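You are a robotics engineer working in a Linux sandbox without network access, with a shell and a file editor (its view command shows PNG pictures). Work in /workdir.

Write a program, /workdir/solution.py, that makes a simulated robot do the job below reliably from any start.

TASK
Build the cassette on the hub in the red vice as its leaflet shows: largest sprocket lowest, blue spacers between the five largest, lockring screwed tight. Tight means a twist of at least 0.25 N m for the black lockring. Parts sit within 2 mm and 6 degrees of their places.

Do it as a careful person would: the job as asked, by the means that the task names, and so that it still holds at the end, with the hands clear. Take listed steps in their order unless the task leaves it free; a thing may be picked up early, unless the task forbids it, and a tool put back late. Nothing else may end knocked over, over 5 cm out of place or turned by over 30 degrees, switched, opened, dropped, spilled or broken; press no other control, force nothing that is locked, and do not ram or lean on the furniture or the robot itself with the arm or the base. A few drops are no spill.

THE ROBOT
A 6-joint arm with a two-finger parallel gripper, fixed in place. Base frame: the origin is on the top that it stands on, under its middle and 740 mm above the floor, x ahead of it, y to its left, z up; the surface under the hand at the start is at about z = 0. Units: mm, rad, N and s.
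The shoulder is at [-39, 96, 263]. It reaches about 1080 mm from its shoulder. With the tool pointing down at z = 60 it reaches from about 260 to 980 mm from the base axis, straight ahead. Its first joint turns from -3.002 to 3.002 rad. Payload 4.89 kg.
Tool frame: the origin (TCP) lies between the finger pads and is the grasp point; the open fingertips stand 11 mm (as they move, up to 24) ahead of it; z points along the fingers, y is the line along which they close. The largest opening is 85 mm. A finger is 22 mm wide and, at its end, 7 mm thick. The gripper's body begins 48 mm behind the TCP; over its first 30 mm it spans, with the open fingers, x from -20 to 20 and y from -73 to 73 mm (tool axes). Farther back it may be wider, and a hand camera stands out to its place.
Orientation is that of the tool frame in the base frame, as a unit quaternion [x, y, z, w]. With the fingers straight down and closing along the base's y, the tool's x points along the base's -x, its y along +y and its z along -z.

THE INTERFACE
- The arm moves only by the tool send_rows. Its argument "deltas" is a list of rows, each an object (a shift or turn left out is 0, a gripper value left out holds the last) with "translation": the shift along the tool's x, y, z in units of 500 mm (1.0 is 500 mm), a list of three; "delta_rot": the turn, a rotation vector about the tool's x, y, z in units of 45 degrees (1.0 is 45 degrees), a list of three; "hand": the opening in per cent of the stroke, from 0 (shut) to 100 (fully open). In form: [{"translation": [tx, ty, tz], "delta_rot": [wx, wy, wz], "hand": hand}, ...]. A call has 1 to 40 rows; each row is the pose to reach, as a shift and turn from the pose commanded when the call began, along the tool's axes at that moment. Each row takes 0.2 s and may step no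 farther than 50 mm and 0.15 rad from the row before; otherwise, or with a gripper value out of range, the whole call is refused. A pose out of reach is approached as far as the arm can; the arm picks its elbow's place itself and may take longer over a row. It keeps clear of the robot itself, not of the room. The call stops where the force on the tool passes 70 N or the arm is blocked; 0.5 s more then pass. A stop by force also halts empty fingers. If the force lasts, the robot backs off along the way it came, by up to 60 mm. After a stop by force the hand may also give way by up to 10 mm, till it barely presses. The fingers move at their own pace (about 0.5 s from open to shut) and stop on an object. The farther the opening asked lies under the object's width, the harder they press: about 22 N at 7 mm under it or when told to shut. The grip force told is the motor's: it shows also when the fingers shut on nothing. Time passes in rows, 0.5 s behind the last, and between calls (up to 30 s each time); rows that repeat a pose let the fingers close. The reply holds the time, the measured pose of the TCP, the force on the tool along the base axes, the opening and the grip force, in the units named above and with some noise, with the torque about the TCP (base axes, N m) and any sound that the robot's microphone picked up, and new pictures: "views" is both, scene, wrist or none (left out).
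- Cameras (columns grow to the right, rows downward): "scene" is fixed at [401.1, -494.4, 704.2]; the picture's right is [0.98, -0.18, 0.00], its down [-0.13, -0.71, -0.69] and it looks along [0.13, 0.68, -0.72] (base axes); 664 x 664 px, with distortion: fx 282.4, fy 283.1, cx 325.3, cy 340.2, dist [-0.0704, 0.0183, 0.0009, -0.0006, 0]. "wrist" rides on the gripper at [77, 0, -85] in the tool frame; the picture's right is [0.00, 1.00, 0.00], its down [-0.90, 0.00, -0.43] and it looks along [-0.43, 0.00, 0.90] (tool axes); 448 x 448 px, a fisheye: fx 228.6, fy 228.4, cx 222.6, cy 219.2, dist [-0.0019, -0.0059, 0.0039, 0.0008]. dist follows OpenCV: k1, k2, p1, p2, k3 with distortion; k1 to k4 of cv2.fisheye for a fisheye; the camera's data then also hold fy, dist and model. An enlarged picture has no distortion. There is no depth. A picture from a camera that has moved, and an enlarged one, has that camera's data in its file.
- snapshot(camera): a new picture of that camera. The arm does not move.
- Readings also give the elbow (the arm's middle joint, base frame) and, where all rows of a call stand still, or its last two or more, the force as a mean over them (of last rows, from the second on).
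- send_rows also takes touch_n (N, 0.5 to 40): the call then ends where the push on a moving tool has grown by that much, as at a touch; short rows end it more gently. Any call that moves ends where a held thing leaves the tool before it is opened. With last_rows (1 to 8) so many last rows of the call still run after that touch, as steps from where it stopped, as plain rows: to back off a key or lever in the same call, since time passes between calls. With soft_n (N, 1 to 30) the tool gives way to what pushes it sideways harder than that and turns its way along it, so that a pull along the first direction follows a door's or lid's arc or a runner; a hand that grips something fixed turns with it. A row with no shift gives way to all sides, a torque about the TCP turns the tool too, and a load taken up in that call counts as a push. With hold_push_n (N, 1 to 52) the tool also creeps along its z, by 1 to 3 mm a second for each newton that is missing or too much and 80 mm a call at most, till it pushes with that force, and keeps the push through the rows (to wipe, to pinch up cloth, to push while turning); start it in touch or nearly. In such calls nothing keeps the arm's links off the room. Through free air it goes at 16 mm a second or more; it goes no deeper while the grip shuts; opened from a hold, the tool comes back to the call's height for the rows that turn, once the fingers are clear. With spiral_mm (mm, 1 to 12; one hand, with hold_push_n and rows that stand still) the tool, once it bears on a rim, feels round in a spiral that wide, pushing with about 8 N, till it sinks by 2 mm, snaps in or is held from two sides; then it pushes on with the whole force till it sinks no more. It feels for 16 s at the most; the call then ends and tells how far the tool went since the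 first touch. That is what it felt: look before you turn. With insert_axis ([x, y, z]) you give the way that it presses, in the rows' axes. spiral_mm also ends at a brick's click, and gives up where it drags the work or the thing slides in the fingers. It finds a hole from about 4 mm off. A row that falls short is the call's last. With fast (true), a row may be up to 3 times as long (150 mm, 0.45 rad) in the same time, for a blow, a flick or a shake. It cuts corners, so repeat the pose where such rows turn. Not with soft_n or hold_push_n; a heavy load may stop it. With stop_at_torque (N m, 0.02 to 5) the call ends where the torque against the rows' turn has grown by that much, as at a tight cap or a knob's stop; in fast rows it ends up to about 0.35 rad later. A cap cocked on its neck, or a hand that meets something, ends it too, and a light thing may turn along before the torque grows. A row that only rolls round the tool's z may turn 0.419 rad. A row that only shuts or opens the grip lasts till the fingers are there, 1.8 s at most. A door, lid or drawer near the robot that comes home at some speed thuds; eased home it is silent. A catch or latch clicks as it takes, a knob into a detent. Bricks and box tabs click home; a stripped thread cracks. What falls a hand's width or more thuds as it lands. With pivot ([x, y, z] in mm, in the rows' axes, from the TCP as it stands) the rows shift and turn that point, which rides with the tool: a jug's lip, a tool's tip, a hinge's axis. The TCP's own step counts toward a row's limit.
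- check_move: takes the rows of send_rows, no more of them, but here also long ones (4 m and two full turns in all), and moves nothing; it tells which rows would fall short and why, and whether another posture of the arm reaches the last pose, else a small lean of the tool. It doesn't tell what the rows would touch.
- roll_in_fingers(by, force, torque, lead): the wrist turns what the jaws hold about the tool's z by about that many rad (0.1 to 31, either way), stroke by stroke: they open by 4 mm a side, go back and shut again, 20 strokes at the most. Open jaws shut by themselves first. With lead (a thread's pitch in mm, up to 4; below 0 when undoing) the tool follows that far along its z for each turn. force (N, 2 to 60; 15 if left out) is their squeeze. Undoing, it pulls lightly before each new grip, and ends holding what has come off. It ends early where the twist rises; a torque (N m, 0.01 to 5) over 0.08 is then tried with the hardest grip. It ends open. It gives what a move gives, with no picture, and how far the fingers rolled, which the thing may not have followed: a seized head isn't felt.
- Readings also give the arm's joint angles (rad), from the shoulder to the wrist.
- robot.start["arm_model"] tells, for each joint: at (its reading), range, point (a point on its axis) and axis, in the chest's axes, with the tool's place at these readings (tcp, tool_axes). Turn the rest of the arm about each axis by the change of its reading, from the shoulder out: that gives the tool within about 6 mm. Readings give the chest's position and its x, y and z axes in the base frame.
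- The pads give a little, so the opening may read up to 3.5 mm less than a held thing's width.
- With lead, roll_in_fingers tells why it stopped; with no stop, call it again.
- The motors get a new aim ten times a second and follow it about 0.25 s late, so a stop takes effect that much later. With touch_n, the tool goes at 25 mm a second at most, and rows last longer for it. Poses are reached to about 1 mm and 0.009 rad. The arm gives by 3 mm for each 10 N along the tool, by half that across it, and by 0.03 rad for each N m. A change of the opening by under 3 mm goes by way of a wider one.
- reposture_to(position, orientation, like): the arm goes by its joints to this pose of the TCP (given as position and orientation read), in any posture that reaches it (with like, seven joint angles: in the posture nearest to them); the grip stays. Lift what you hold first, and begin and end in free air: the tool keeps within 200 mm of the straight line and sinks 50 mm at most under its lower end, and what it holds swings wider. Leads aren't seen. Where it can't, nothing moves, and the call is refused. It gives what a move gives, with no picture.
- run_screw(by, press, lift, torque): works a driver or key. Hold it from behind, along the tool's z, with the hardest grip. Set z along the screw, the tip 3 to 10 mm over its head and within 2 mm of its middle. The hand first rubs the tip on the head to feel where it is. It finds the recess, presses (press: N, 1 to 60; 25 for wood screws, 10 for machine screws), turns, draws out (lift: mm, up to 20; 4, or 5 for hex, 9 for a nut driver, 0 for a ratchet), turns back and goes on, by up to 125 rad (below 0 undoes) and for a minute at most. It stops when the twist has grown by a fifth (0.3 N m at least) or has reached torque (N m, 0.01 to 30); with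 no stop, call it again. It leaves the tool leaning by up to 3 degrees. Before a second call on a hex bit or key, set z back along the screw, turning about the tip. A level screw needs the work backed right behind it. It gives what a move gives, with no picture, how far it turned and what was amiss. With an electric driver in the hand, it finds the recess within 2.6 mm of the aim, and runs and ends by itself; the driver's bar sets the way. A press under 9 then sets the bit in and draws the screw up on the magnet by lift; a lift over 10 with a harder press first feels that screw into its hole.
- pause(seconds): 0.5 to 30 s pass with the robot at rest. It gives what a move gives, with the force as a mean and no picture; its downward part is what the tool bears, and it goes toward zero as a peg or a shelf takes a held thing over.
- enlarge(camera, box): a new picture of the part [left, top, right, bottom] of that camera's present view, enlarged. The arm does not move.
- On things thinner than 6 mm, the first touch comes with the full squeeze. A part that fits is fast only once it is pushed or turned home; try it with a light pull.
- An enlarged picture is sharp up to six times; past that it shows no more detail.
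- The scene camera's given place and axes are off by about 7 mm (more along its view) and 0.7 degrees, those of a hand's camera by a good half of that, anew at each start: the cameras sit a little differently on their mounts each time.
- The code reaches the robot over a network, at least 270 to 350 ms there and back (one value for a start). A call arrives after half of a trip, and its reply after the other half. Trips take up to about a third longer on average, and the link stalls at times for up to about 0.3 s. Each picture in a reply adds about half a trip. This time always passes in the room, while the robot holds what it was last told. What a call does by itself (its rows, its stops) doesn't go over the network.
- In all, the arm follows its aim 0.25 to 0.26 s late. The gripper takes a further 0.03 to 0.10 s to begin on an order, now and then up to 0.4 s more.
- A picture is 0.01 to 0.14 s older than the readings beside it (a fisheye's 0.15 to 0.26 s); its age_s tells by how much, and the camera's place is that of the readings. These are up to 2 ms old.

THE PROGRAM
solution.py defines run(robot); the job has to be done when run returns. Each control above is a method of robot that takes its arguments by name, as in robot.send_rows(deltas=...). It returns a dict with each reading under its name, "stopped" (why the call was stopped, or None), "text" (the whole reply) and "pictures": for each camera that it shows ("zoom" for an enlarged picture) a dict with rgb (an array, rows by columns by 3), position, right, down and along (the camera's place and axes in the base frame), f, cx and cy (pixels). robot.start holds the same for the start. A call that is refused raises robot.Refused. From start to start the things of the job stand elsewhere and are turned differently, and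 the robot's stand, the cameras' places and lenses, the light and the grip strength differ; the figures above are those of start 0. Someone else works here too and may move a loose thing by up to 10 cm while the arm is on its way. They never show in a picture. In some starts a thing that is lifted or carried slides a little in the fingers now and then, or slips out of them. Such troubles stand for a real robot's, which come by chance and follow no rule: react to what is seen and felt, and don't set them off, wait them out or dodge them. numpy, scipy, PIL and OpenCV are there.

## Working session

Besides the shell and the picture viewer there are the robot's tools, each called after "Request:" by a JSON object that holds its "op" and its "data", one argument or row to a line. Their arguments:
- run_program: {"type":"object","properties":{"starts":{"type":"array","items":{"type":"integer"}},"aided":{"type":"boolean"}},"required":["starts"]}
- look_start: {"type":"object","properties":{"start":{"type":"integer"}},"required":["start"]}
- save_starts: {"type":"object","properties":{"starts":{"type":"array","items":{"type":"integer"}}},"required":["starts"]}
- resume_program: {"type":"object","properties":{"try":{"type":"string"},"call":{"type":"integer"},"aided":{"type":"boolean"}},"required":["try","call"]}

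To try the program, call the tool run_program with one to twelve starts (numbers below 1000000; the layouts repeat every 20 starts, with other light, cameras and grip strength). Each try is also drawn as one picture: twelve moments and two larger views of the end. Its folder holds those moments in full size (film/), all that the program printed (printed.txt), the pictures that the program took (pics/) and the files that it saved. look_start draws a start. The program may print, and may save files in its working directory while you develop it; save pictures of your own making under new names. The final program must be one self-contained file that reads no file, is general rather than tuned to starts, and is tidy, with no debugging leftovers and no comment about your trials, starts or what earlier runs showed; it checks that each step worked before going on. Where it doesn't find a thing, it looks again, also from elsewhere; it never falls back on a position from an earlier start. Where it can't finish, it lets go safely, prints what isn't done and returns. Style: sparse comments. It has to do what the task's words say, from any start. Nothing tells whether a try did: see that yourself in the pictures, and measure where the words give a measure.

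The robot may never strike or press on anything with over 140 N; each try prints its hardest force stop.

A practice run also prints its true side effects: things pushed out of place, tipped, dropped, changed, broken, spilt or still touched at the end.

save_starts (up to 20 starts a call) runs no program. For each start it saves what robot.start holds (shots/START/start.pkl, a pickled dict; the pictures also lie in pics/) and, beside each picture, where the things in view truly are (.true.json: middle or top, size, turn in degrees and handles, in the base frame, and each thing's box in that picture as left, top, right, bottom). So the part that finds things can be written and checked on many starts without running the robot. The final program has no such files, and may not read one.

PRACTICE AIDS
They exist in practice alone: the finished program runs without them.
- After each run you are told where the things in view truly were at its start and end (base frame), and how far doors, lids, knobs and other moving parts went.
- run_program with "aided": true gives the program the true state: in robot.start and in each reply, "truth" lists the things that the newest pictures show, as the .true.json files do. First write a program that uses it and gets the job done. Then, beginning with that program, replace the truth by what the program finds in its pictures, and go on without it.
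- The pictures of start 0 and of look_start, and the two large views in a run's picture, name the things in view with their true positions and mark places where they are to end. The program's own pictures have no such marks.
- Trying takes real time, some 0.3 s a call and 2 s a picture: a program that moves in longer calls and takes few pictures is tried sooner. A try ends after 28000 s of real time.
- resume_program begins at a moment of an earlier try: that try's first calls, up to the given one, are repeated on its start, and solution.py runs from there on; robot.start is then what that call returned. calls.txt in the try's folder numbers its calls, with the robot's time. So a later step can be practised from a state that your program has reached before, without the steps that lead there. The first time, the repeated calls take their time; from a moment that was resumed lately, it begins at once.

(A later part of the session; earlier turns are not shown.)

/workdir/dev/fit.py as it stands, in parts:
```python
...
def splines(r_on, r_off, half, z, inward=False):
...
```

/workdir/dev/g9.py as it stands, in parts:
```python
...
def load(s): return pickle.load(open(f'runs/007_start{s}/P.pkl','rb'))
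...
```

View /workdir/tmp/a.png

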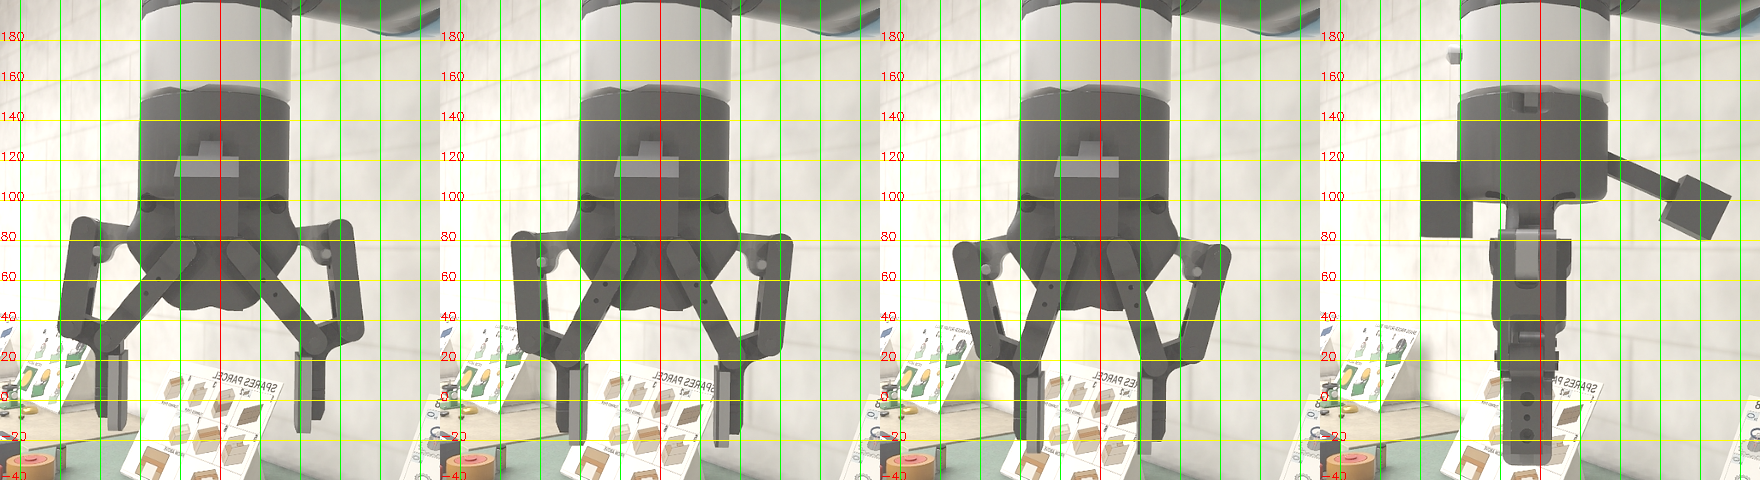

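```bash
cd /workdir; mkdir -p src
cat > src/a_vision.py <<'EOF'
"""Builds the seven-speed cassette on the hub in the red vice. Units: mm, rad, N."""
import math
from dataclasses import dataclass

import cv2
import numpy as np
from scipy import ndimage as ndi
from scipy.optimize import least_squares
from scipy.spatial.transform import Rotation as Rot

UP = np.array([0.0, 0.0, 1.0])
DOWN = np.diag([-1.0, 1.0, -1.0])
SPLINE = math.tau / 9

# The hub, with heights from the top of its splines.
HUB_HEIGHT, SEAT, AXLE_TOP = 147.0, -29.4, 13.0
RAIL_TOP = 13.6
TOOTH = [1.0, 0.96, 0.6, 0.12, -0.69, -1.42, -2.08, -2.6, -3.12, -3.52, -3.68, -3.83, -3.9]
BENCH_TINT = np.array([-0.115, -0.12])


def wrap(angle, period=math.tau):
    return (angle + period / 2) % period - period / 2


def turn(axis, angle):
    return Rot.from_euler(axis, angle).as_matrix()


def heading(angle):
    return np.array([math.cos(angle), math.sin(angle), 0.0])


def azimuth(v):
    return math.atan2(v[1], v[0])


def apart(a, b):
    return math.hypot(a[0] - b[0], a[1] - b[1])


@dataclass
class Pose:
    p: np.ndarray
    R: np.ndarray

    def __mul__(self, other):
        return Pose(self.p + self.R @ other.p, self.R @ other.R)

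    def inverse(self):
        return Pose(-self.R.T @ self.p, self.R.T)

    def shifted(self, by):
        return Pose(self.p + by, self.R)

    def nudged(self, x):
        return Pose(self.p + x[:3], Rot.from_rotvec(x[3:6]).as_matrix() @ self.R)

    @property
    def yaw(self):
        return azimuth(self.R[:, 1]) - math.pi / 2

    @property
    def tilt(self):
        return math.acos(min(1.0, abs(self.R[2, 2])))


def level(p, yaw=0.0):
    return Pose(np.array(p, float), turn('z', yaw))


def hand_down(p, yaw):
    return Pose(np.array(p, float), turn('z', yaw) @ DOWN)


# ---------------------------------------------------------------- shapes
# An outline has a row per point: place, tangent, and the depth of the wall whose foot is seen instead.

def outline(radius, angles, z=0.0, hole=False, wall=0.0):
    def at(t):
        r = radius(t) if callable(radius) else radius
        return np.stack([r * np.cos(t), r * np.sin(t), np.full_like(t, z)], -1)
    tangent = at(angles + 0.004) - at(angles - 0.004)
    tangent /= np.linalg.norm(tangent, axis=1, keepdims=True) * (-1 if hole else 1)
    return np.column_stack([at(angles), tangent, np.full(len(angles), wall)])


def around(n):
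    return (np.arange(n) + 0.5) * math.tau / n


def spline_outline(outer, inner, half_deg, hole=False):
    k = np.arange(9)[:, None] * 40.0
    rows = [outline(outer, np.radians(k + np.linspace(2 - half_deg, half_deg - 2, 5)).ravel(), hole=hole),
            outline(inner, np.radians(k + np.linspace(half_deg + 2, 38 - half_deg, 5)).ravel(), hole=hole)]
    for side in (-1, 1):
        radial = np.array([heading(t) for t in np.radians(k + side * half_deg).ravel()])
        for r in (0.35 * outer + 0.65 * inner, 0.65 * outer + 0.35 * inner):
            rows.append(np.column_stack([radial * r, radial * (side if hole else -side), np.zeros(9)]))
    return np.vstack(rows)


@dataclass(frozen=True, eq=False)
class Kind:
    """A kind of part; its origin is the middle of its top face."""
    name: str
    colour: str
    teeth: int
    radius: float
    bore: float
    height: float
    bite: float  # how far the fingertips reach below the top face
    edges: np.ndarray

    @property
    def width(self):
        return 2 * self.radius * (math.cos(math.pi / self.teeth) if self.teeth else 1)

    @property
    def rest(self):
        return self.height + (0 if self.colour == 'black' else RAIL_TOP)


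def sprocket(teeth, height, bite):
    pitch = 6.35 / math.sin(math.pi / teeth)

    def radius(t):
        return pitch + np.interp(np.abs((t * teeth / math.tau) % 1 - 0.5) * 24, np.arange(13), TOOTH)
    edges = np.vstack([outline(radius, around(teeth * 12)), spline_outline(17.42, 16.28, 12, hole=True)])
    return Kind(f'{teeth}-tooth sprocket', 'grey', teeth, pitch + 1, 16.8, height, bite, edges)


def ring(name, colour, radius, bore, height, bite, outer_wall, inner_wall):
    edges = np.vstack([outline(radius, around(120), wall=outer_wall),
                       outline(bore, around(80), hole=True, wall=inner_wall)])
    return Kind(name, colour, 0, radius, bore, height, bite, edges)


SPACER = ring('spacer', 'blue', 20.78, 17.6, 3.15, 8.0, 3.15, 3.15)
LOCKRING = ring('lockring', 'black', 20.3, 11.1, 13.0, 6.0, 8.0, np.nan)
STACK = [sprocket(18, 1.85, 8.0), SPACER, sprocket(17, 1.85, 8.0), SPACER, sprocket(16, 1.85, 8.0), SPACER,
         sprocket(15, 1.85, 8.0), SPACER, sprocket(14, 1.85, 8.0), sprocket(13, 5.0, 7.5), sprocket(12, 5.0, 4.8)]
KINDS = list(dict.fromkeys(STACK)) + [LOCKRING]
HUB_EDGES = np.vstack([spline_outline(17.08, 16.02, 8), outline(28.9, around(90), z=-34.4)])


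# ---------------------------------------------------------------- pictures

def project(pic, points):
    d = np.asarray(points, float) - pic['position']
    x, y, z = d @ pic['right'], d @ pic['down'], d @ pic['along']
    k = pic.get('dist')
    if pic.get('model') == 'fisheye':
        r = np.hypot(x, y) + 1e-12
        t = np.arctan2(r, z)
        s = t * (1 + k[0] * t ** 2 + k[1] * t ** 4 + k[2] * t ** 6 + k[3] * t ** 8) / r
        u, v = x * s, y * s
    else:
        u, v = x / np.maximum(z, 1), y / np.maximum(z, 1)
        if k is not None:
            r2 = u * u + v * v
            s = 1 + k[0] * r2 + k[1] * r2 ** 2 + k[4] * r2 ** 3
            u, v = (u * s + 2 * k[2] * u * v + k[3] * (r2 + 2 * u * u),
                    v * s + k[2] * (r2 + 2 * v * v) + 2 * k[3] * u * v)
    return np.stack([pic['cx'] + pic['f'] * u, pic['cy'] + pic.get('fy', pic['f']) * v], -1)


def seen_from(pic, camera):
    return dict(pic, position=camera.p, right=camera.R[:, 0], down=camera.R[:, 1], along=camera.R[:, 2])


def camera_of(pic):
    axes = np.array([pic['right'], pic['down'], pic['along']]).T
    return Pose(np.array(pic['position'], float), Rot.from_matrix(axes).as_matrix())


def pixels(pic, uv):
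    uv = uv.clip(-9, 9999).astype(np.float32)
    return cv2.remap(pic['rgb'].astype(np.float32), uv[..., 0], uv[..., 1], cv2.INTER_LINEAR,
                     borderMode=cv2.BORDER_REPLICATE)


def in_view(pic, uv, margin=0):
    h, w = pic['rgb'].shape[:2]
    return (uv.min(-1) > margin) & (uv[..., 0] < w - 1 - margin) & (uv[..., 1] < h - 1 - margin)


def sample(pic, points):
    uv = project(pic, points)
    d = points - pic['position']
    return pixels(pic, uv), in_view(pic, uv) & (d @ pic['along'] > 0.5 * np.linalg.norm(d, axis=-1))


def grid(plane, half, step):
    g = np.arange(-round(half / step), round(half / step) + 1) * step
    return plane.p + g[None, :, None] * plane.R[:, 0] + g[:, None, None] * plane.R[:, 1]


def disc(radius):
    return cv2.getStructuringElement(cv2.MORPH_ELLIPSE, (2 * radius + 1, 2 * radius + 1))


def chroma(rgb):
    log = np.log(rgb + 6.0)
    return log[..., [0, 2]] - log[..., [1]]


def white_point(rgb, ok):
    """The camera's colour cast, taken from the green bench."""
    c = chroma(rgb)
    bench = ok & (c[..., 0] < -0.04) & (c.sum(-1) < -0.13) & (rgb[..., 1] > 40)
    return np.median(c[bench], axis=0) - BENCH_TINT if bench.sum() > 200 else np.zeros(2)


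def colours(rgb, ok, white):
    """How much each pixel looks like each material, from 0 to 1."""
    def ramp(x, zero, one):
        return np.clip((x - zero) / (one - zero), 0, 1)
    a, b = np.moveaxis(chroma(rgb) - white, -1, 0)
    green, warm, light = -(a + b) / 2, (a - b) / 2, rgb.mean(-1)
    bench = (green > 0.06) & (np.abs(warm) < 0.09)
    wood = (a > 0.1) & (b < -0.75 * a)
    ground = ok & (bench | wood)
    light = light / (np.median(light[ground]) if ground.sum() > 50 else 110.0)
    plain = ramp(np.abs(warm), 0.14, 0.08)
    maps = dict(bench=bench, wood=wood, red=(a > 0.22) & (b > -0.42 * a),
                grey=plain * ramp(green, 0.085, 0.04) * ramp(light, 0.55, 0.75),
                paper=plain * ramp(green, 0.085, 0.04) * ramp(light, 1.0, 1.2),
                blue=ramp(-warm, 0.03, 0.13),
                black=plain * ramp(green, 0.11, 0.06) * ramp(light, 0.85, 0.65))
    return {name: (m * ok).astype(np.float32) for name, m in maps.items()}


def band_mean(image, step, inner, outer):
    n = int(outer / step)
    r = np.hypot(*np.mgrid[-n:n + 1, -n:n + 1]) * step
    kernel = ((r >= inner) & (r <= outer)).astype(np.float32)
    return cv2.filter2D(image, -1, kernel / kernel.sum(), borderType=cv2.BORDER_CONSTANT)


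def ring_score(like, step, kind):
    """Near 1 where a part of this kind lies centred."""
    rim = kind.radius - (3.0 if kind.teeth else 0.0)
    score = band_mean(like, step, kind.bore + 0.5, rim - 0.5)
    score -= 0.6 * band_mean(like, step, rim + 1.5, rim + 7)
    return score - 0.6 * band_mean(like, step, 0.3 * kind.bore, kind.bore - 2.5)


def peaks(score, points, spacing, floor, count):
    score, found = score.copy(), []
    while len(found) < count and score.max() > floor:
        at = points[np.unravel_index(score.argmax(), score.shape)]
        found.append((float(score.max()), at))
        score[np.linalg.norm(points - at, axis=-1) < spacing] = floor
    return found


def vice_guesses(pic):
    """Red things on the bench, the ones between wooden trays first."""
    points = grid(level([0, 0, 15]), 1000, 4)
    rgb, ok = sample(pic, points)
    r = np.hypot(points[..., 0], points[..., 1])
    ok &= (r > 250) & (r < 1000)
    c = colours(rgb, ok, white_point(rgb, ok))
    red, bench, wood = (cv2.blur(c[m], (n, n)) for m, n in (('red', 21), ('bench', 51), ('wood', 91)))
    found = []
    for score, at in peaks(np.sqrt(red.clip(0)) * bench * (0.02 + wood), points, 120, 2e-3, 3):
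        near = (c['red'] > 0) & (np.linalg.norm(points - at, axis=-1) < 80)
        found.append((score, points[near].mean(0)))
    return found


def hub_top(pic, near, search):
    """The black body inside its bright flange."""
    points = grid(level(near), search + 22, 0.5)
    rgb, ok = sample(pic, points)
    light = np.log(rgb.mean(-1) + 5)
    contrast = np.minimum(band_mean(light, 0.5, 17.5, 21), band_mean(light, 0.5, 0, 5))
    contrast = (contrast - band_mean(light, 0.5, 10, 15.5)) * (band_mean(ok.astype(np.float32), 0.5, 0, 21) > 0.99)
    found = peaks(contrast, points, 30, 0.3, 1)
    return found[0][1] if found else None


def vice_angle(pic, hub, white):
    """The direction of the vice's base plate, to a quarter turn."""
    points = grid(level([hub[0], hub[1], 5]), 70, 0.5)
    red = cv2.morphologyEx(colours(*sample(pic, points), white)['red'], cv2.MORPH_OPEN, disc(2)) > 0
    if red.sum() < 400:
        return None
    return math.radians(cv2.minAreaRect(points[red][:, :2].astype(np.float32))[2])


# ---------------------------------------------------------------- outline fitting

def placed(edges, pose):
    return edges[:, :3] @ pose.R.T + pose.p


def find_edges(pic, edges, pose, reach):
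    """The outline's points in view, the picture's edges nearest to them, and the edges' normals."""
    edges = edges.copy()
    eye = pose.R.T @ (pic['position'] - pose.p) - edges[:, :3]
    facing = eye[:, 0] * edges[:, 4] - eye[:, 1] * edges[:, 3] > 0
    edges[facing, 2] -= edges[facing, 6]
    edges = edges[np.isfinite(edges[:, 2])]
    points = placed(edges, pose)
    uv = project(pic, points)
    t = project(pic, points + 0.1 * edges[:, 3:6] @ pose.R.T) - uv
    normal = np.stack([t[:, 1], -t[:, 0]], -1) / np.linalg.norm(t, axis=1, keepdims=True).clip(1e-9)
    s = np.arange(-reach - 3, reach + 3.1, 0.5)
    slope = ndi.gaussian_filter1d(np.sqrt(pixels(pic, uv[:, None] + normal[:, None] * s[:, None]) + 4), 1.6, 1, 1)
    light = slope.mean(-1)
    strength = np.sqrt(light ** 2 + 3 * ((slope - light[..., None]) ** 2).sum(-1))
    peak = strength * (strength >= ndi.maximum_filter1d(strength, 3, 1)) * (np.abs(s) <= reach)
    k = (peak * np.exp(-0.5 * (s / reach) ** 2)).argmax(1).clip(1, len(s) - 2)
    i = np.arange(len(k))
    a, b, c = strength[i, k - 1], strength[i, k], strength[i, k + 1]
    offset = s[k] + 0.25 * (a - c) / np.minimum(a - 2 * b + c, -1e-6)
    ok = (peak[i, k] > 0.05) & in_view(pic, uv, 3)
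    return edges[ok], (uv + normal * offset[:, None])[ok], normal[ok], len(edges)


def misfit(pic, pose, match):
    edges, found, normal, _ = match
    return ((project(pic, placed(edges, pose)) - found) * normal).sum(1)


def fit(pic, edges, pose, reaches=(10, 7, 4, 3, 2), free=(0, 1, 2, 3, 4, 5)):
    """The pose that lays an outline on the picture, and the share of the outline that then lies on edges."""
    free = list(free)
    scale = np.array([1, 1, 1, 0.04, 0.04, 0.04])[free]

    def moved(x):
        step = np.zeros(6)
        step[free] = x * scale
        return pose.nudged(step)
    for reach in reaches:
        match = find_edges(pic, edges, pose, reach)
        if len(match[0]) < 25:
            return pose, 0.0
        best = least_squares(lambda x: np.r_[misfit(pic, moved(x), match), 0.05 * x], np.zeros(len(free)),
                             loss='cauchy', f_scale=reach / 5, max_nfev=8)
        pose = moved(best.x)
    return pose, float((np.abs(misfit(pic, pose, match)) < 0.8).sum() / match[3])


def lobe_phase(pic, plane, white, count, inner, outer):
    """The turn about the plane's axis at which the grey metal has a gap, of so many round it."""
    t = around(720)
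    r = np.linspace(inner, outer, 7)[:, None, None]
    points = plane.p + r * (np.cos(t)[:, None] * plane.R[:, 0] + np.sin(t)[:, None] * plane.R[:, 1])
    rgb, ok = sample(pic, points)
    metal = colours(rgb, ok, white)['grey'].mean(0) + 0.3 * np.log(rgb.mean((0, 2)) + 5)
    return np.angle(-(metal * np.exp(1j * count * t)).sum()) / count


def index_sprocket(pic, kind, pose):
    """Of the turns that lay the teeth alike, the one that also fits the lugs and the printed number."""
    def score(p):
        bore = kind.edges[kind.teeth * 12:]
        lugs = (np.abs(misfit(pic, p, find_edges(pic, bore, p, 3))) < 1.2).sum() / len(bore)
        middle = (17.4 + kind.radius - 4.9) / 2
        patch = grid(p * level([0, -middle, 0]), 1.6, 0.2)
        light = np.log(sample(pic, patch)[0].mean(-1) + 5)
        return lugs + 0.5 * min(light.std(), 0.25)
    return max((pose * level([0, 0, 0], k * math.tau / kind.teeth) for k in range(kind.teeth)), key=score)


def match_part(pic, kind, plane, white, search):
    """Finds a part near a plane's origin and about level with it: its pose and how well it fits."""
    points = grid(plane, kind.radius + search + 8, 0.5)
    score = ring_score(colours(*sample(pic, points), white)[kind.colour], 0.5, kind)
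    score[np.linalg.norm(points - plane.p, axis=-1) > search] = 0
    found = peaks(score, points, 20, 0.1, 1)
    if not found:
        return plane, 0.0
    pose = Pose(found[0][1], plane.R)
    if not kind.teeth:
        return fit(pic, kind.edges, pose, (16, 12, 8, 5, 3, 2), free=(0, 1, 2, 3, 4))
    pose = pose * level([0, 0, 0], lobe_phase(pic, pose, white, kind.teeth, kind.radius - 4.5, kind.radius - 0.5))
    pose, quality = fit(pic, kind.edges[:kind.teeth * 12], pose, (14, 10, 7, 4, 3))
    if quality < 0.3:
        return pose, 0.0
    return fit(pic, kind.edges, index_sprocket(pic, kind, pose), (3, 2))


def rail_direction(pic, pose, kind, white):
    """Which way the tray's rails run under a part; None where there are none."""
    points = grid(level([pose.p[0], pose.p[1], RAIL_TOP]), kind.radius + 18, 0.5)
    rgb, ok = sample(pic, points)
    wood = cv2.erode(colours(rgb, ok, white)['wood'], disc(4)) > 0
    if wood.mean() < 0.1:
        return None
    light = cv2.GaussianBlur(np.log(rgb.mean(-1) + 5), (0, 0), 1)
    slope = cv2.Sobel(light, -1, 1, 0) + 1j * cv2.Sobel(light, -1, 0, 1)
    return np.angle((slope[wood] ** 2).sum()) / 2 + math.pi / 2


def calibrate(views, hub, mount):
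    """The hub's pose and the camera's true mount, from (picture, tool pose, matched edges) of several views."""
    def poses(x):
        return hub.nudged(np.r_[x[:3], 0, 0, x[3]]), mount.nudged(x[4:10])

    def residuals(x):
        h, m = poses(x)
        jitter = x[10:].reshape(-1, 3)
        rows = [misfit(seen_from(pic, (tool * m).shifted(j)), h, match) for (pic, tool, match), j in zip(views, jitter)]
        return np.concatenate(rows + [x[4:7] / 8, x[7:10] / 0.014, x[10:] / 0.3])
    scale = np.r_[1, 1, 1, 0.02, 1, 1, 1, 0.01, 0.01, 0.01, np.full(3 * len(views), 0.3)]
    x = least_squares(residuals, np.zeros(len(scale)), x_scale=scale, max_nfev=30).x
    return *poses(x), float(np.abs(x[10:]).max())
EOF
cat > dev/t1.py <<'EOF'
exec(open('src/a_vision.py').read())
import pickle,time
np.set_printoptions(suppress=True,linewidth=200,precision=2)
ERR=pickle.load(open('tmp/err.pkl','rb'))
def corrected(pic,e):
    c=camera_of(pic); return seen_from(pic,c*Pose(e[:3],Rot.from_rotvec(e[3:6]).as_matrix()))
KN={'s17':STACK[2],'s16':STACK[4],'s15':STACK[6],'s14':STACK[8],'s13':STACK[9],'s12':STACK[10],'sp':SPACER,'lock':LOCKRING}
for s in ERR:
    P={k:corrected(p,ERR[s]) for k,p in pickle.load(open(f'runs/007_start{s}/P.pkl','rb')).items()}
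    c=P['ov0']['tcp']*[1,1,0]
    white=white_point(*sample(P['ov0'],grid(level(c),300,2)))
    t=time.time()
    line=[]
    for k,kind in KN.items():
        tr=P[k]['true']; c0=np.array([*tr['centre'][:2],kind.rest])
        pose,q=match_part(P[k],kind,level(c0+[4,-3,0]),white,15)
        rd=rail_direction(P[k],pose,kind,white)
        line.append(f"{k} q{q:.2f} d{(pose.p-c0).round(1)} t{math.degrees(pose.tilt):.1f} y{math.degrees(wrap(pose.yaw-math.radians(tr['yaw']))) if kind.teeth else 0:.1f} r{'-' if rd is None else round(math.degrees(wrap(rd-math.radians(tr['yaw']+90),math.pi)))}")
    print(s,round(time.time()-t,1),' | '.join(line))
    print('   wrong kind', [round(match_part(P[k],KN[j],level([*P[k]['true']['centre'][:2],KN[j].rest]),white,15)[1],2) for k,j in [('s17','s16'),('s16','s17'),('s13','s12'),('s13','s14'),('s12','s13'),('s12','sp'),('s12','lock')]])
    h=hub_top(P['hub0'],[*P['hub0']['position'][:2],147],70); print('   hub',h, math.degrees(vice_angle(P['hub0'],h,white)), math.degrees(vice_angle(P['hubt0'],h,white)))
    if s in (0,2,12):
      best={k:[] for k in KINDS}
      for n in ['ov00','ov01','ov10','ov11']:
        pts=grid(level([c[0],c[1],15]),480,1); col=colours(*sample(P[n],pts),white)
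        for kind in KINDS: best[kind]+=peaks(ring_score(col[kind.colour],1,kind),pts,25,0.2,5)
      for kind in KINDS:
        o=[]
        for sc,p in sorted(best[kind],key=lambda r:-r[0]):
            if all(apart(p,q)>20 for _,q in o): o.append((sc,p))
        print('     ',kind.name[:8],[(round(sc,2),int(p[0]),int(p[1])) for sc,p in o[:5 if kind is SPACER else 3]])
EOF
python3 dev/t1.py
```

```text
0 0.4 s17 q0.95 d[0.3 0.5 2. ] t0.7 y-0.7 r0 | s16 q0.94 d[0.4 0.1 1.9] t0.8 y-0.7 r0 | s15 q0.94 d[ 0.7 -0.5  1.2] t0.8 y-0.7 r1 | s14 q0.94 d[1.  0.  1.2] t0.8 y-0.8 r0 | s13 q0.96 d[0.7 0.  2.2] t0.8 y-0.7 r-1 | s12 q0.92 d[1.  0.2 1.4] t0.8 y-0.5 r1 | sp q0.74 d[0.6 0.1 1.3] t1.2 y0.0 r0 | lock q0.50 d[1.3 0.2 0. ] t3.1 y0.0 r-
   wrong kind [0.25, 0.0, 0.0, 0.27, 0.0, 0.0, 0.0]
   hub [650.57 258.2  147.  ] 90.0 89.5936508178711
      18-tooth [(0.94, 421, 171), (0.89, 396, 69), (0.81, 445, 271)]
      spacer [(0.99, 866, 117), (0.98, 871, 191), (0.95, 790, 267), (0.95, 875, 267)]
      17-tooth [(0.95, 421, 171), (0.93, 445, 271), (0.86, 493, 45)]
      16-tooth [(0.96, 445, 271), (0.94, 493, 45), (0.84, 518, 147)]
      15-tooth [(0.94, 493, 46), (0.93, 517, 147), (0.84, 446, 271)]
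      14-tooth [(0.96, 518, 147), (0.89, 541, 247), (0.81, 782, 130)]
      13-tooth [(0.97, 542, 248), (0.94, 782, 130), (0.84, 518, 147)]
      12-tooth [(0.9, 782, 132), (0.85, 542, 248), (0.63, 518, 148)]
      lockring [(0.7, 688, 283), (0.64, 637, 302), (0.43, 754, 381)]
2 0.4 s17 q0.97 d[ 0.9 -0.8  0.6] t0.8 y0.5 r0 | s16 q0.95 d[ 0.3 -0.5  0.3] t0.8 y0.5 r0 | s15 q0.98 d[ 1.  -0.3  0.2] t0.9 y0.4 r0 | s14 q1.00 d[-0.  -0.7  0.6] t0.8 y0.4 r0 | s13 q0.97 d[ 0.5 -0.3  1. ] t0.8 y0.4 r0 | s12 q0.99 d[0.8 0.1 0.8] t0.7 y0.3 r0 | sp q0.73 d[ 0.6 -0.2  0.3] t0.9 y0.0 r0 | lock q0.55 d[ 0.2 -0.1 -0.2] t1.2 y0.0 r-
   wrong kind [0.24, 0.28, 0.0, 0.28, 0.27, 0.0, 0.0]
   hub [277.16 640.74 147.  ] 45.0 45.0
      18-tooth [(0.94, 250, 404), (0.93, 175, 476), (0.77, 102, 549)]
      spacer [(0.98, 509, 564), (0.98, 462, 706), (0.98, 485, 635), (0.93, 383, 674), (0.42, -40, 851)]
      17-tooth [(0.96, 175, 478), (0.89, 102, 549), (0.85, 320, 476)]
      16-tooth [(0.97, 102, 550), (0.93, 320, 476), (0.87, 175, 478)]
      15-tooth [(0.9, 246, 548), (0.9, 102, 550), (0.89, 320, 475)]
      14-tooth [(0.96, 245, 549), (0.85, 171, 620), (0.76, 427, 545)]
      13-tooth [(0.96, 171, 621), (0.9, 427, 545), (0.88, 245, 549)]
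      12-tooth [(0.88, 171, 621), (0.87, 427, 545), (0.72, 384, 674)]
      lockring [(0.65, 291, 695), (0.64, 238, 680), (0.63, 324, 760)]
3 0.4 s17 q1.00 d[-0.1  0.8 -0.4] t0.8 y0.4 r0 | s16 q0.98 d[-0.6  0.1 -0.3] t0.8 y0.4 r0 | s15 q0.98 d[-0.5 -0.   0.7] t0.8 y0.4 r1 | s14 q1.00 d[-0.1  0.1  0.1] t0.8 y0.4 r0 | s13 q1.00 d[-0.1  0.1 -0.3] t0.8 y0.4 r0 | s12 q0.99 d[ 0.5  0.1 -0.4] t0.9 y0.6 r0 | sp q0.81 d[ 0.1  0.1 -0.5] t0.6 y0.0 r0 | lock q0.47 d[ 0.6 -0.  -1.2] t2.8 y0.0 r-
   wrong kind [0.0, 0.0, 0.0, 0.25, 0.0, 0.0, 0.0]
   hub [600.77 306.99 147.  ] 90.0 90.0
12 0.4 s17 q0.97 d[-0.  -0.1  1.2] t0.7 y-0.1 r0 | s16 q0.92 d[ 0.4 -0.9  1.3] t0.8 y-0.1 r-1 | s15 q0.94 d[-0.  -0.4  1.4] t0.7 y-0.1 r0 | s14 q0.98 d[-0.6 -0.5  1.3] t0.7 y-0.1 r-1 | s13 q0.98 d[ 0.3 -0.7  0.9] t0.7 y-0.1 r-1 | s12 q0.99 d[ 1.  -0.6  1.7] t0.8 y0.2 r0 | sp q0.75 d[ 0.5 -0.5  1.5] t1.0 y0.0 r0 | lock q0.42 d[ 0.5 -0.6 -1.2] t1.8 y0.0 r-
   wrong kind [0.0, 0.26, 0.0, 0.0, 0.27, 0.0, 0.0]
   hub [277.27 641.87 147.  ] 45.0 45.0
      18-tooth [(0.95, 194, 474), (0.93, 282, 415), (0.79, 109, 531)]
      spacer [(0.99, 509, 664), (0.99, 549, 601), (0.98, 469, 728), (0.97, 400, 678), (0.24, -123, 1069)]
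      17-tooth [(0.96, 195, 474), (0.91, 109, 531), (0.89, 338, 498)]
      16-tooth [(0.98, 110, 532), (0.94, 338, 498), (0.84, 250, 557)]
      15-tooth [(0.93, 250, 556), (0.88, 110, 532), (0.84, 337, 498)]
      14-tooth [(0.96, 251, 557), (0.9, 165, 615), (0.81, 473, 563)]
      13-tooth [(0.97, 165, 615), (0.84, 474, 563), (0.83, 251, 557)]
      12-tooth [(0.84, 165, 615), (0.72, 474, 563), (0.69, 251, 558)]
      lockring [(0.7, 292, 678), (0.63, 240, 658), (0.5, 353, 747)]
8 0.4 s17 q0.92 d[-0.5  0.3  0.9] t0.9 y0.2 r-1 | s16 q0.93 d[-0.8 -0.4  1.1] t0.9 y0.1 r-2 | s15 q0.94 d[-0.6 -0.1  1. ] t1.0 y0.1 r-1 | s14 q0.94 d[-0.6 -0.4  0.8] t0.9 y0.1 r-2 | s13 q0.95 d[-0.5 -0.7  1.4] t0.9 y0.2 r-3 | s12 q0.99 d[-0.3 -0.2  0.7] t0.7 y0.5 r1 | sp q0.76 d[0.1 0.1 0.6] t1.4 y0.0 r1 | lock q0.51 d[-1.2 -0.2  0.8] t0.3 y0.0 r-
   wrong kind [0.0, 0.0, 0.0, 0.0, 0.25, 0.0, 0.0]
   hub [599.41 258.72 147.  ] 90.0 0.0
15 0.4 s17 q0.97 d[-0.5  1.9  0.6] t1.0 y0.3 r0 | s16 q0.93 d[0.4 0.4 0.9] t0.8 y0.3 r-1 | s15 q0.92 d[0.1 0.6 0.7] t0.9 y0.3 r0 | s14 q0.97 d[-0.2  0.4  1.1] t0.8 y0.3 r0 | s13 q1.00 d[0.5 0.2 0.5] t0.9 y0.3 r-1 | s12 q0.99 d[ 0.1 -0.3  0.7] t0.9 y0.2 r1 | sp q0.69 d[ 0.7 -0.1  1.1] t2.3 y0.0 r0 | lock q0.50 d[0.1 0.3 0.1] t1.2 y0.0 r-
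   wrong kind [0.0, 0.23, 0.0, 0.0, 0.23, 0.0, 0.0]
   hub [600.79 257.94 147.  ] 90.0 90.0
```

```bash
cd /workdir; cat > dev/t2.py <<'EOF'
exec(open('src/a_vision.py').read())
import pickle
np.set_printoptions(suppress=True,linewidth=200,precision=2)
ERR=pickle.load(open('tmp/err.pkl','rb'))
def corrected(pic,e):
    c=camera_of(pic); return seen_from(pic,c*Pose(e[:3],Rot.from_rotvec(e[3:6]).as_matrix()))
P={k:corrected(p,ERR[0]) for k,p in pickle.load(open(f'runs/005_start0/P.pkl','rb')).items()}
out=[]
for k in ['lock','lock2']:
    pic=P[k]
    pose,q=match_part(pic,LOCKRING,level([755,385,13]),np.array([0.02,-0.02]),15); print(pose.p,math.degrees(pose.tilt),q,pic['position'])
    pose,q=fit(pic,LOCKRING.edges,level([*pose.p[:2],13.4]),free=(0,1))
    t=around(1440); r=np.arange(8,30,0.08)
    pts=pose.p+r[:,None,None]*np.stack([np.cos(t),np.sin(t),0*t],-1)
    im=np.clip(sample(pic,pts)[0]**0.8*4.5,0,255).astype(np.uint8)
    for rr in range(10,30,2): im[int((rr-8)/0.08),::6]=(255,0,0)
    out.append(im)
cv2.imwrite('tmp/a.png',np.vstack(out)[...,::-1])
EOF
python3 dev/t2.py
```

```text
[756.95 384.72  13.82] 8.978418891984193 0.4429530201342282 [748.82 387.24 143.62]
[757.04 385.4   11.63] 1.5602704821755327 0.3375796178343949 [675.57 377.71 149.7 ]
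```

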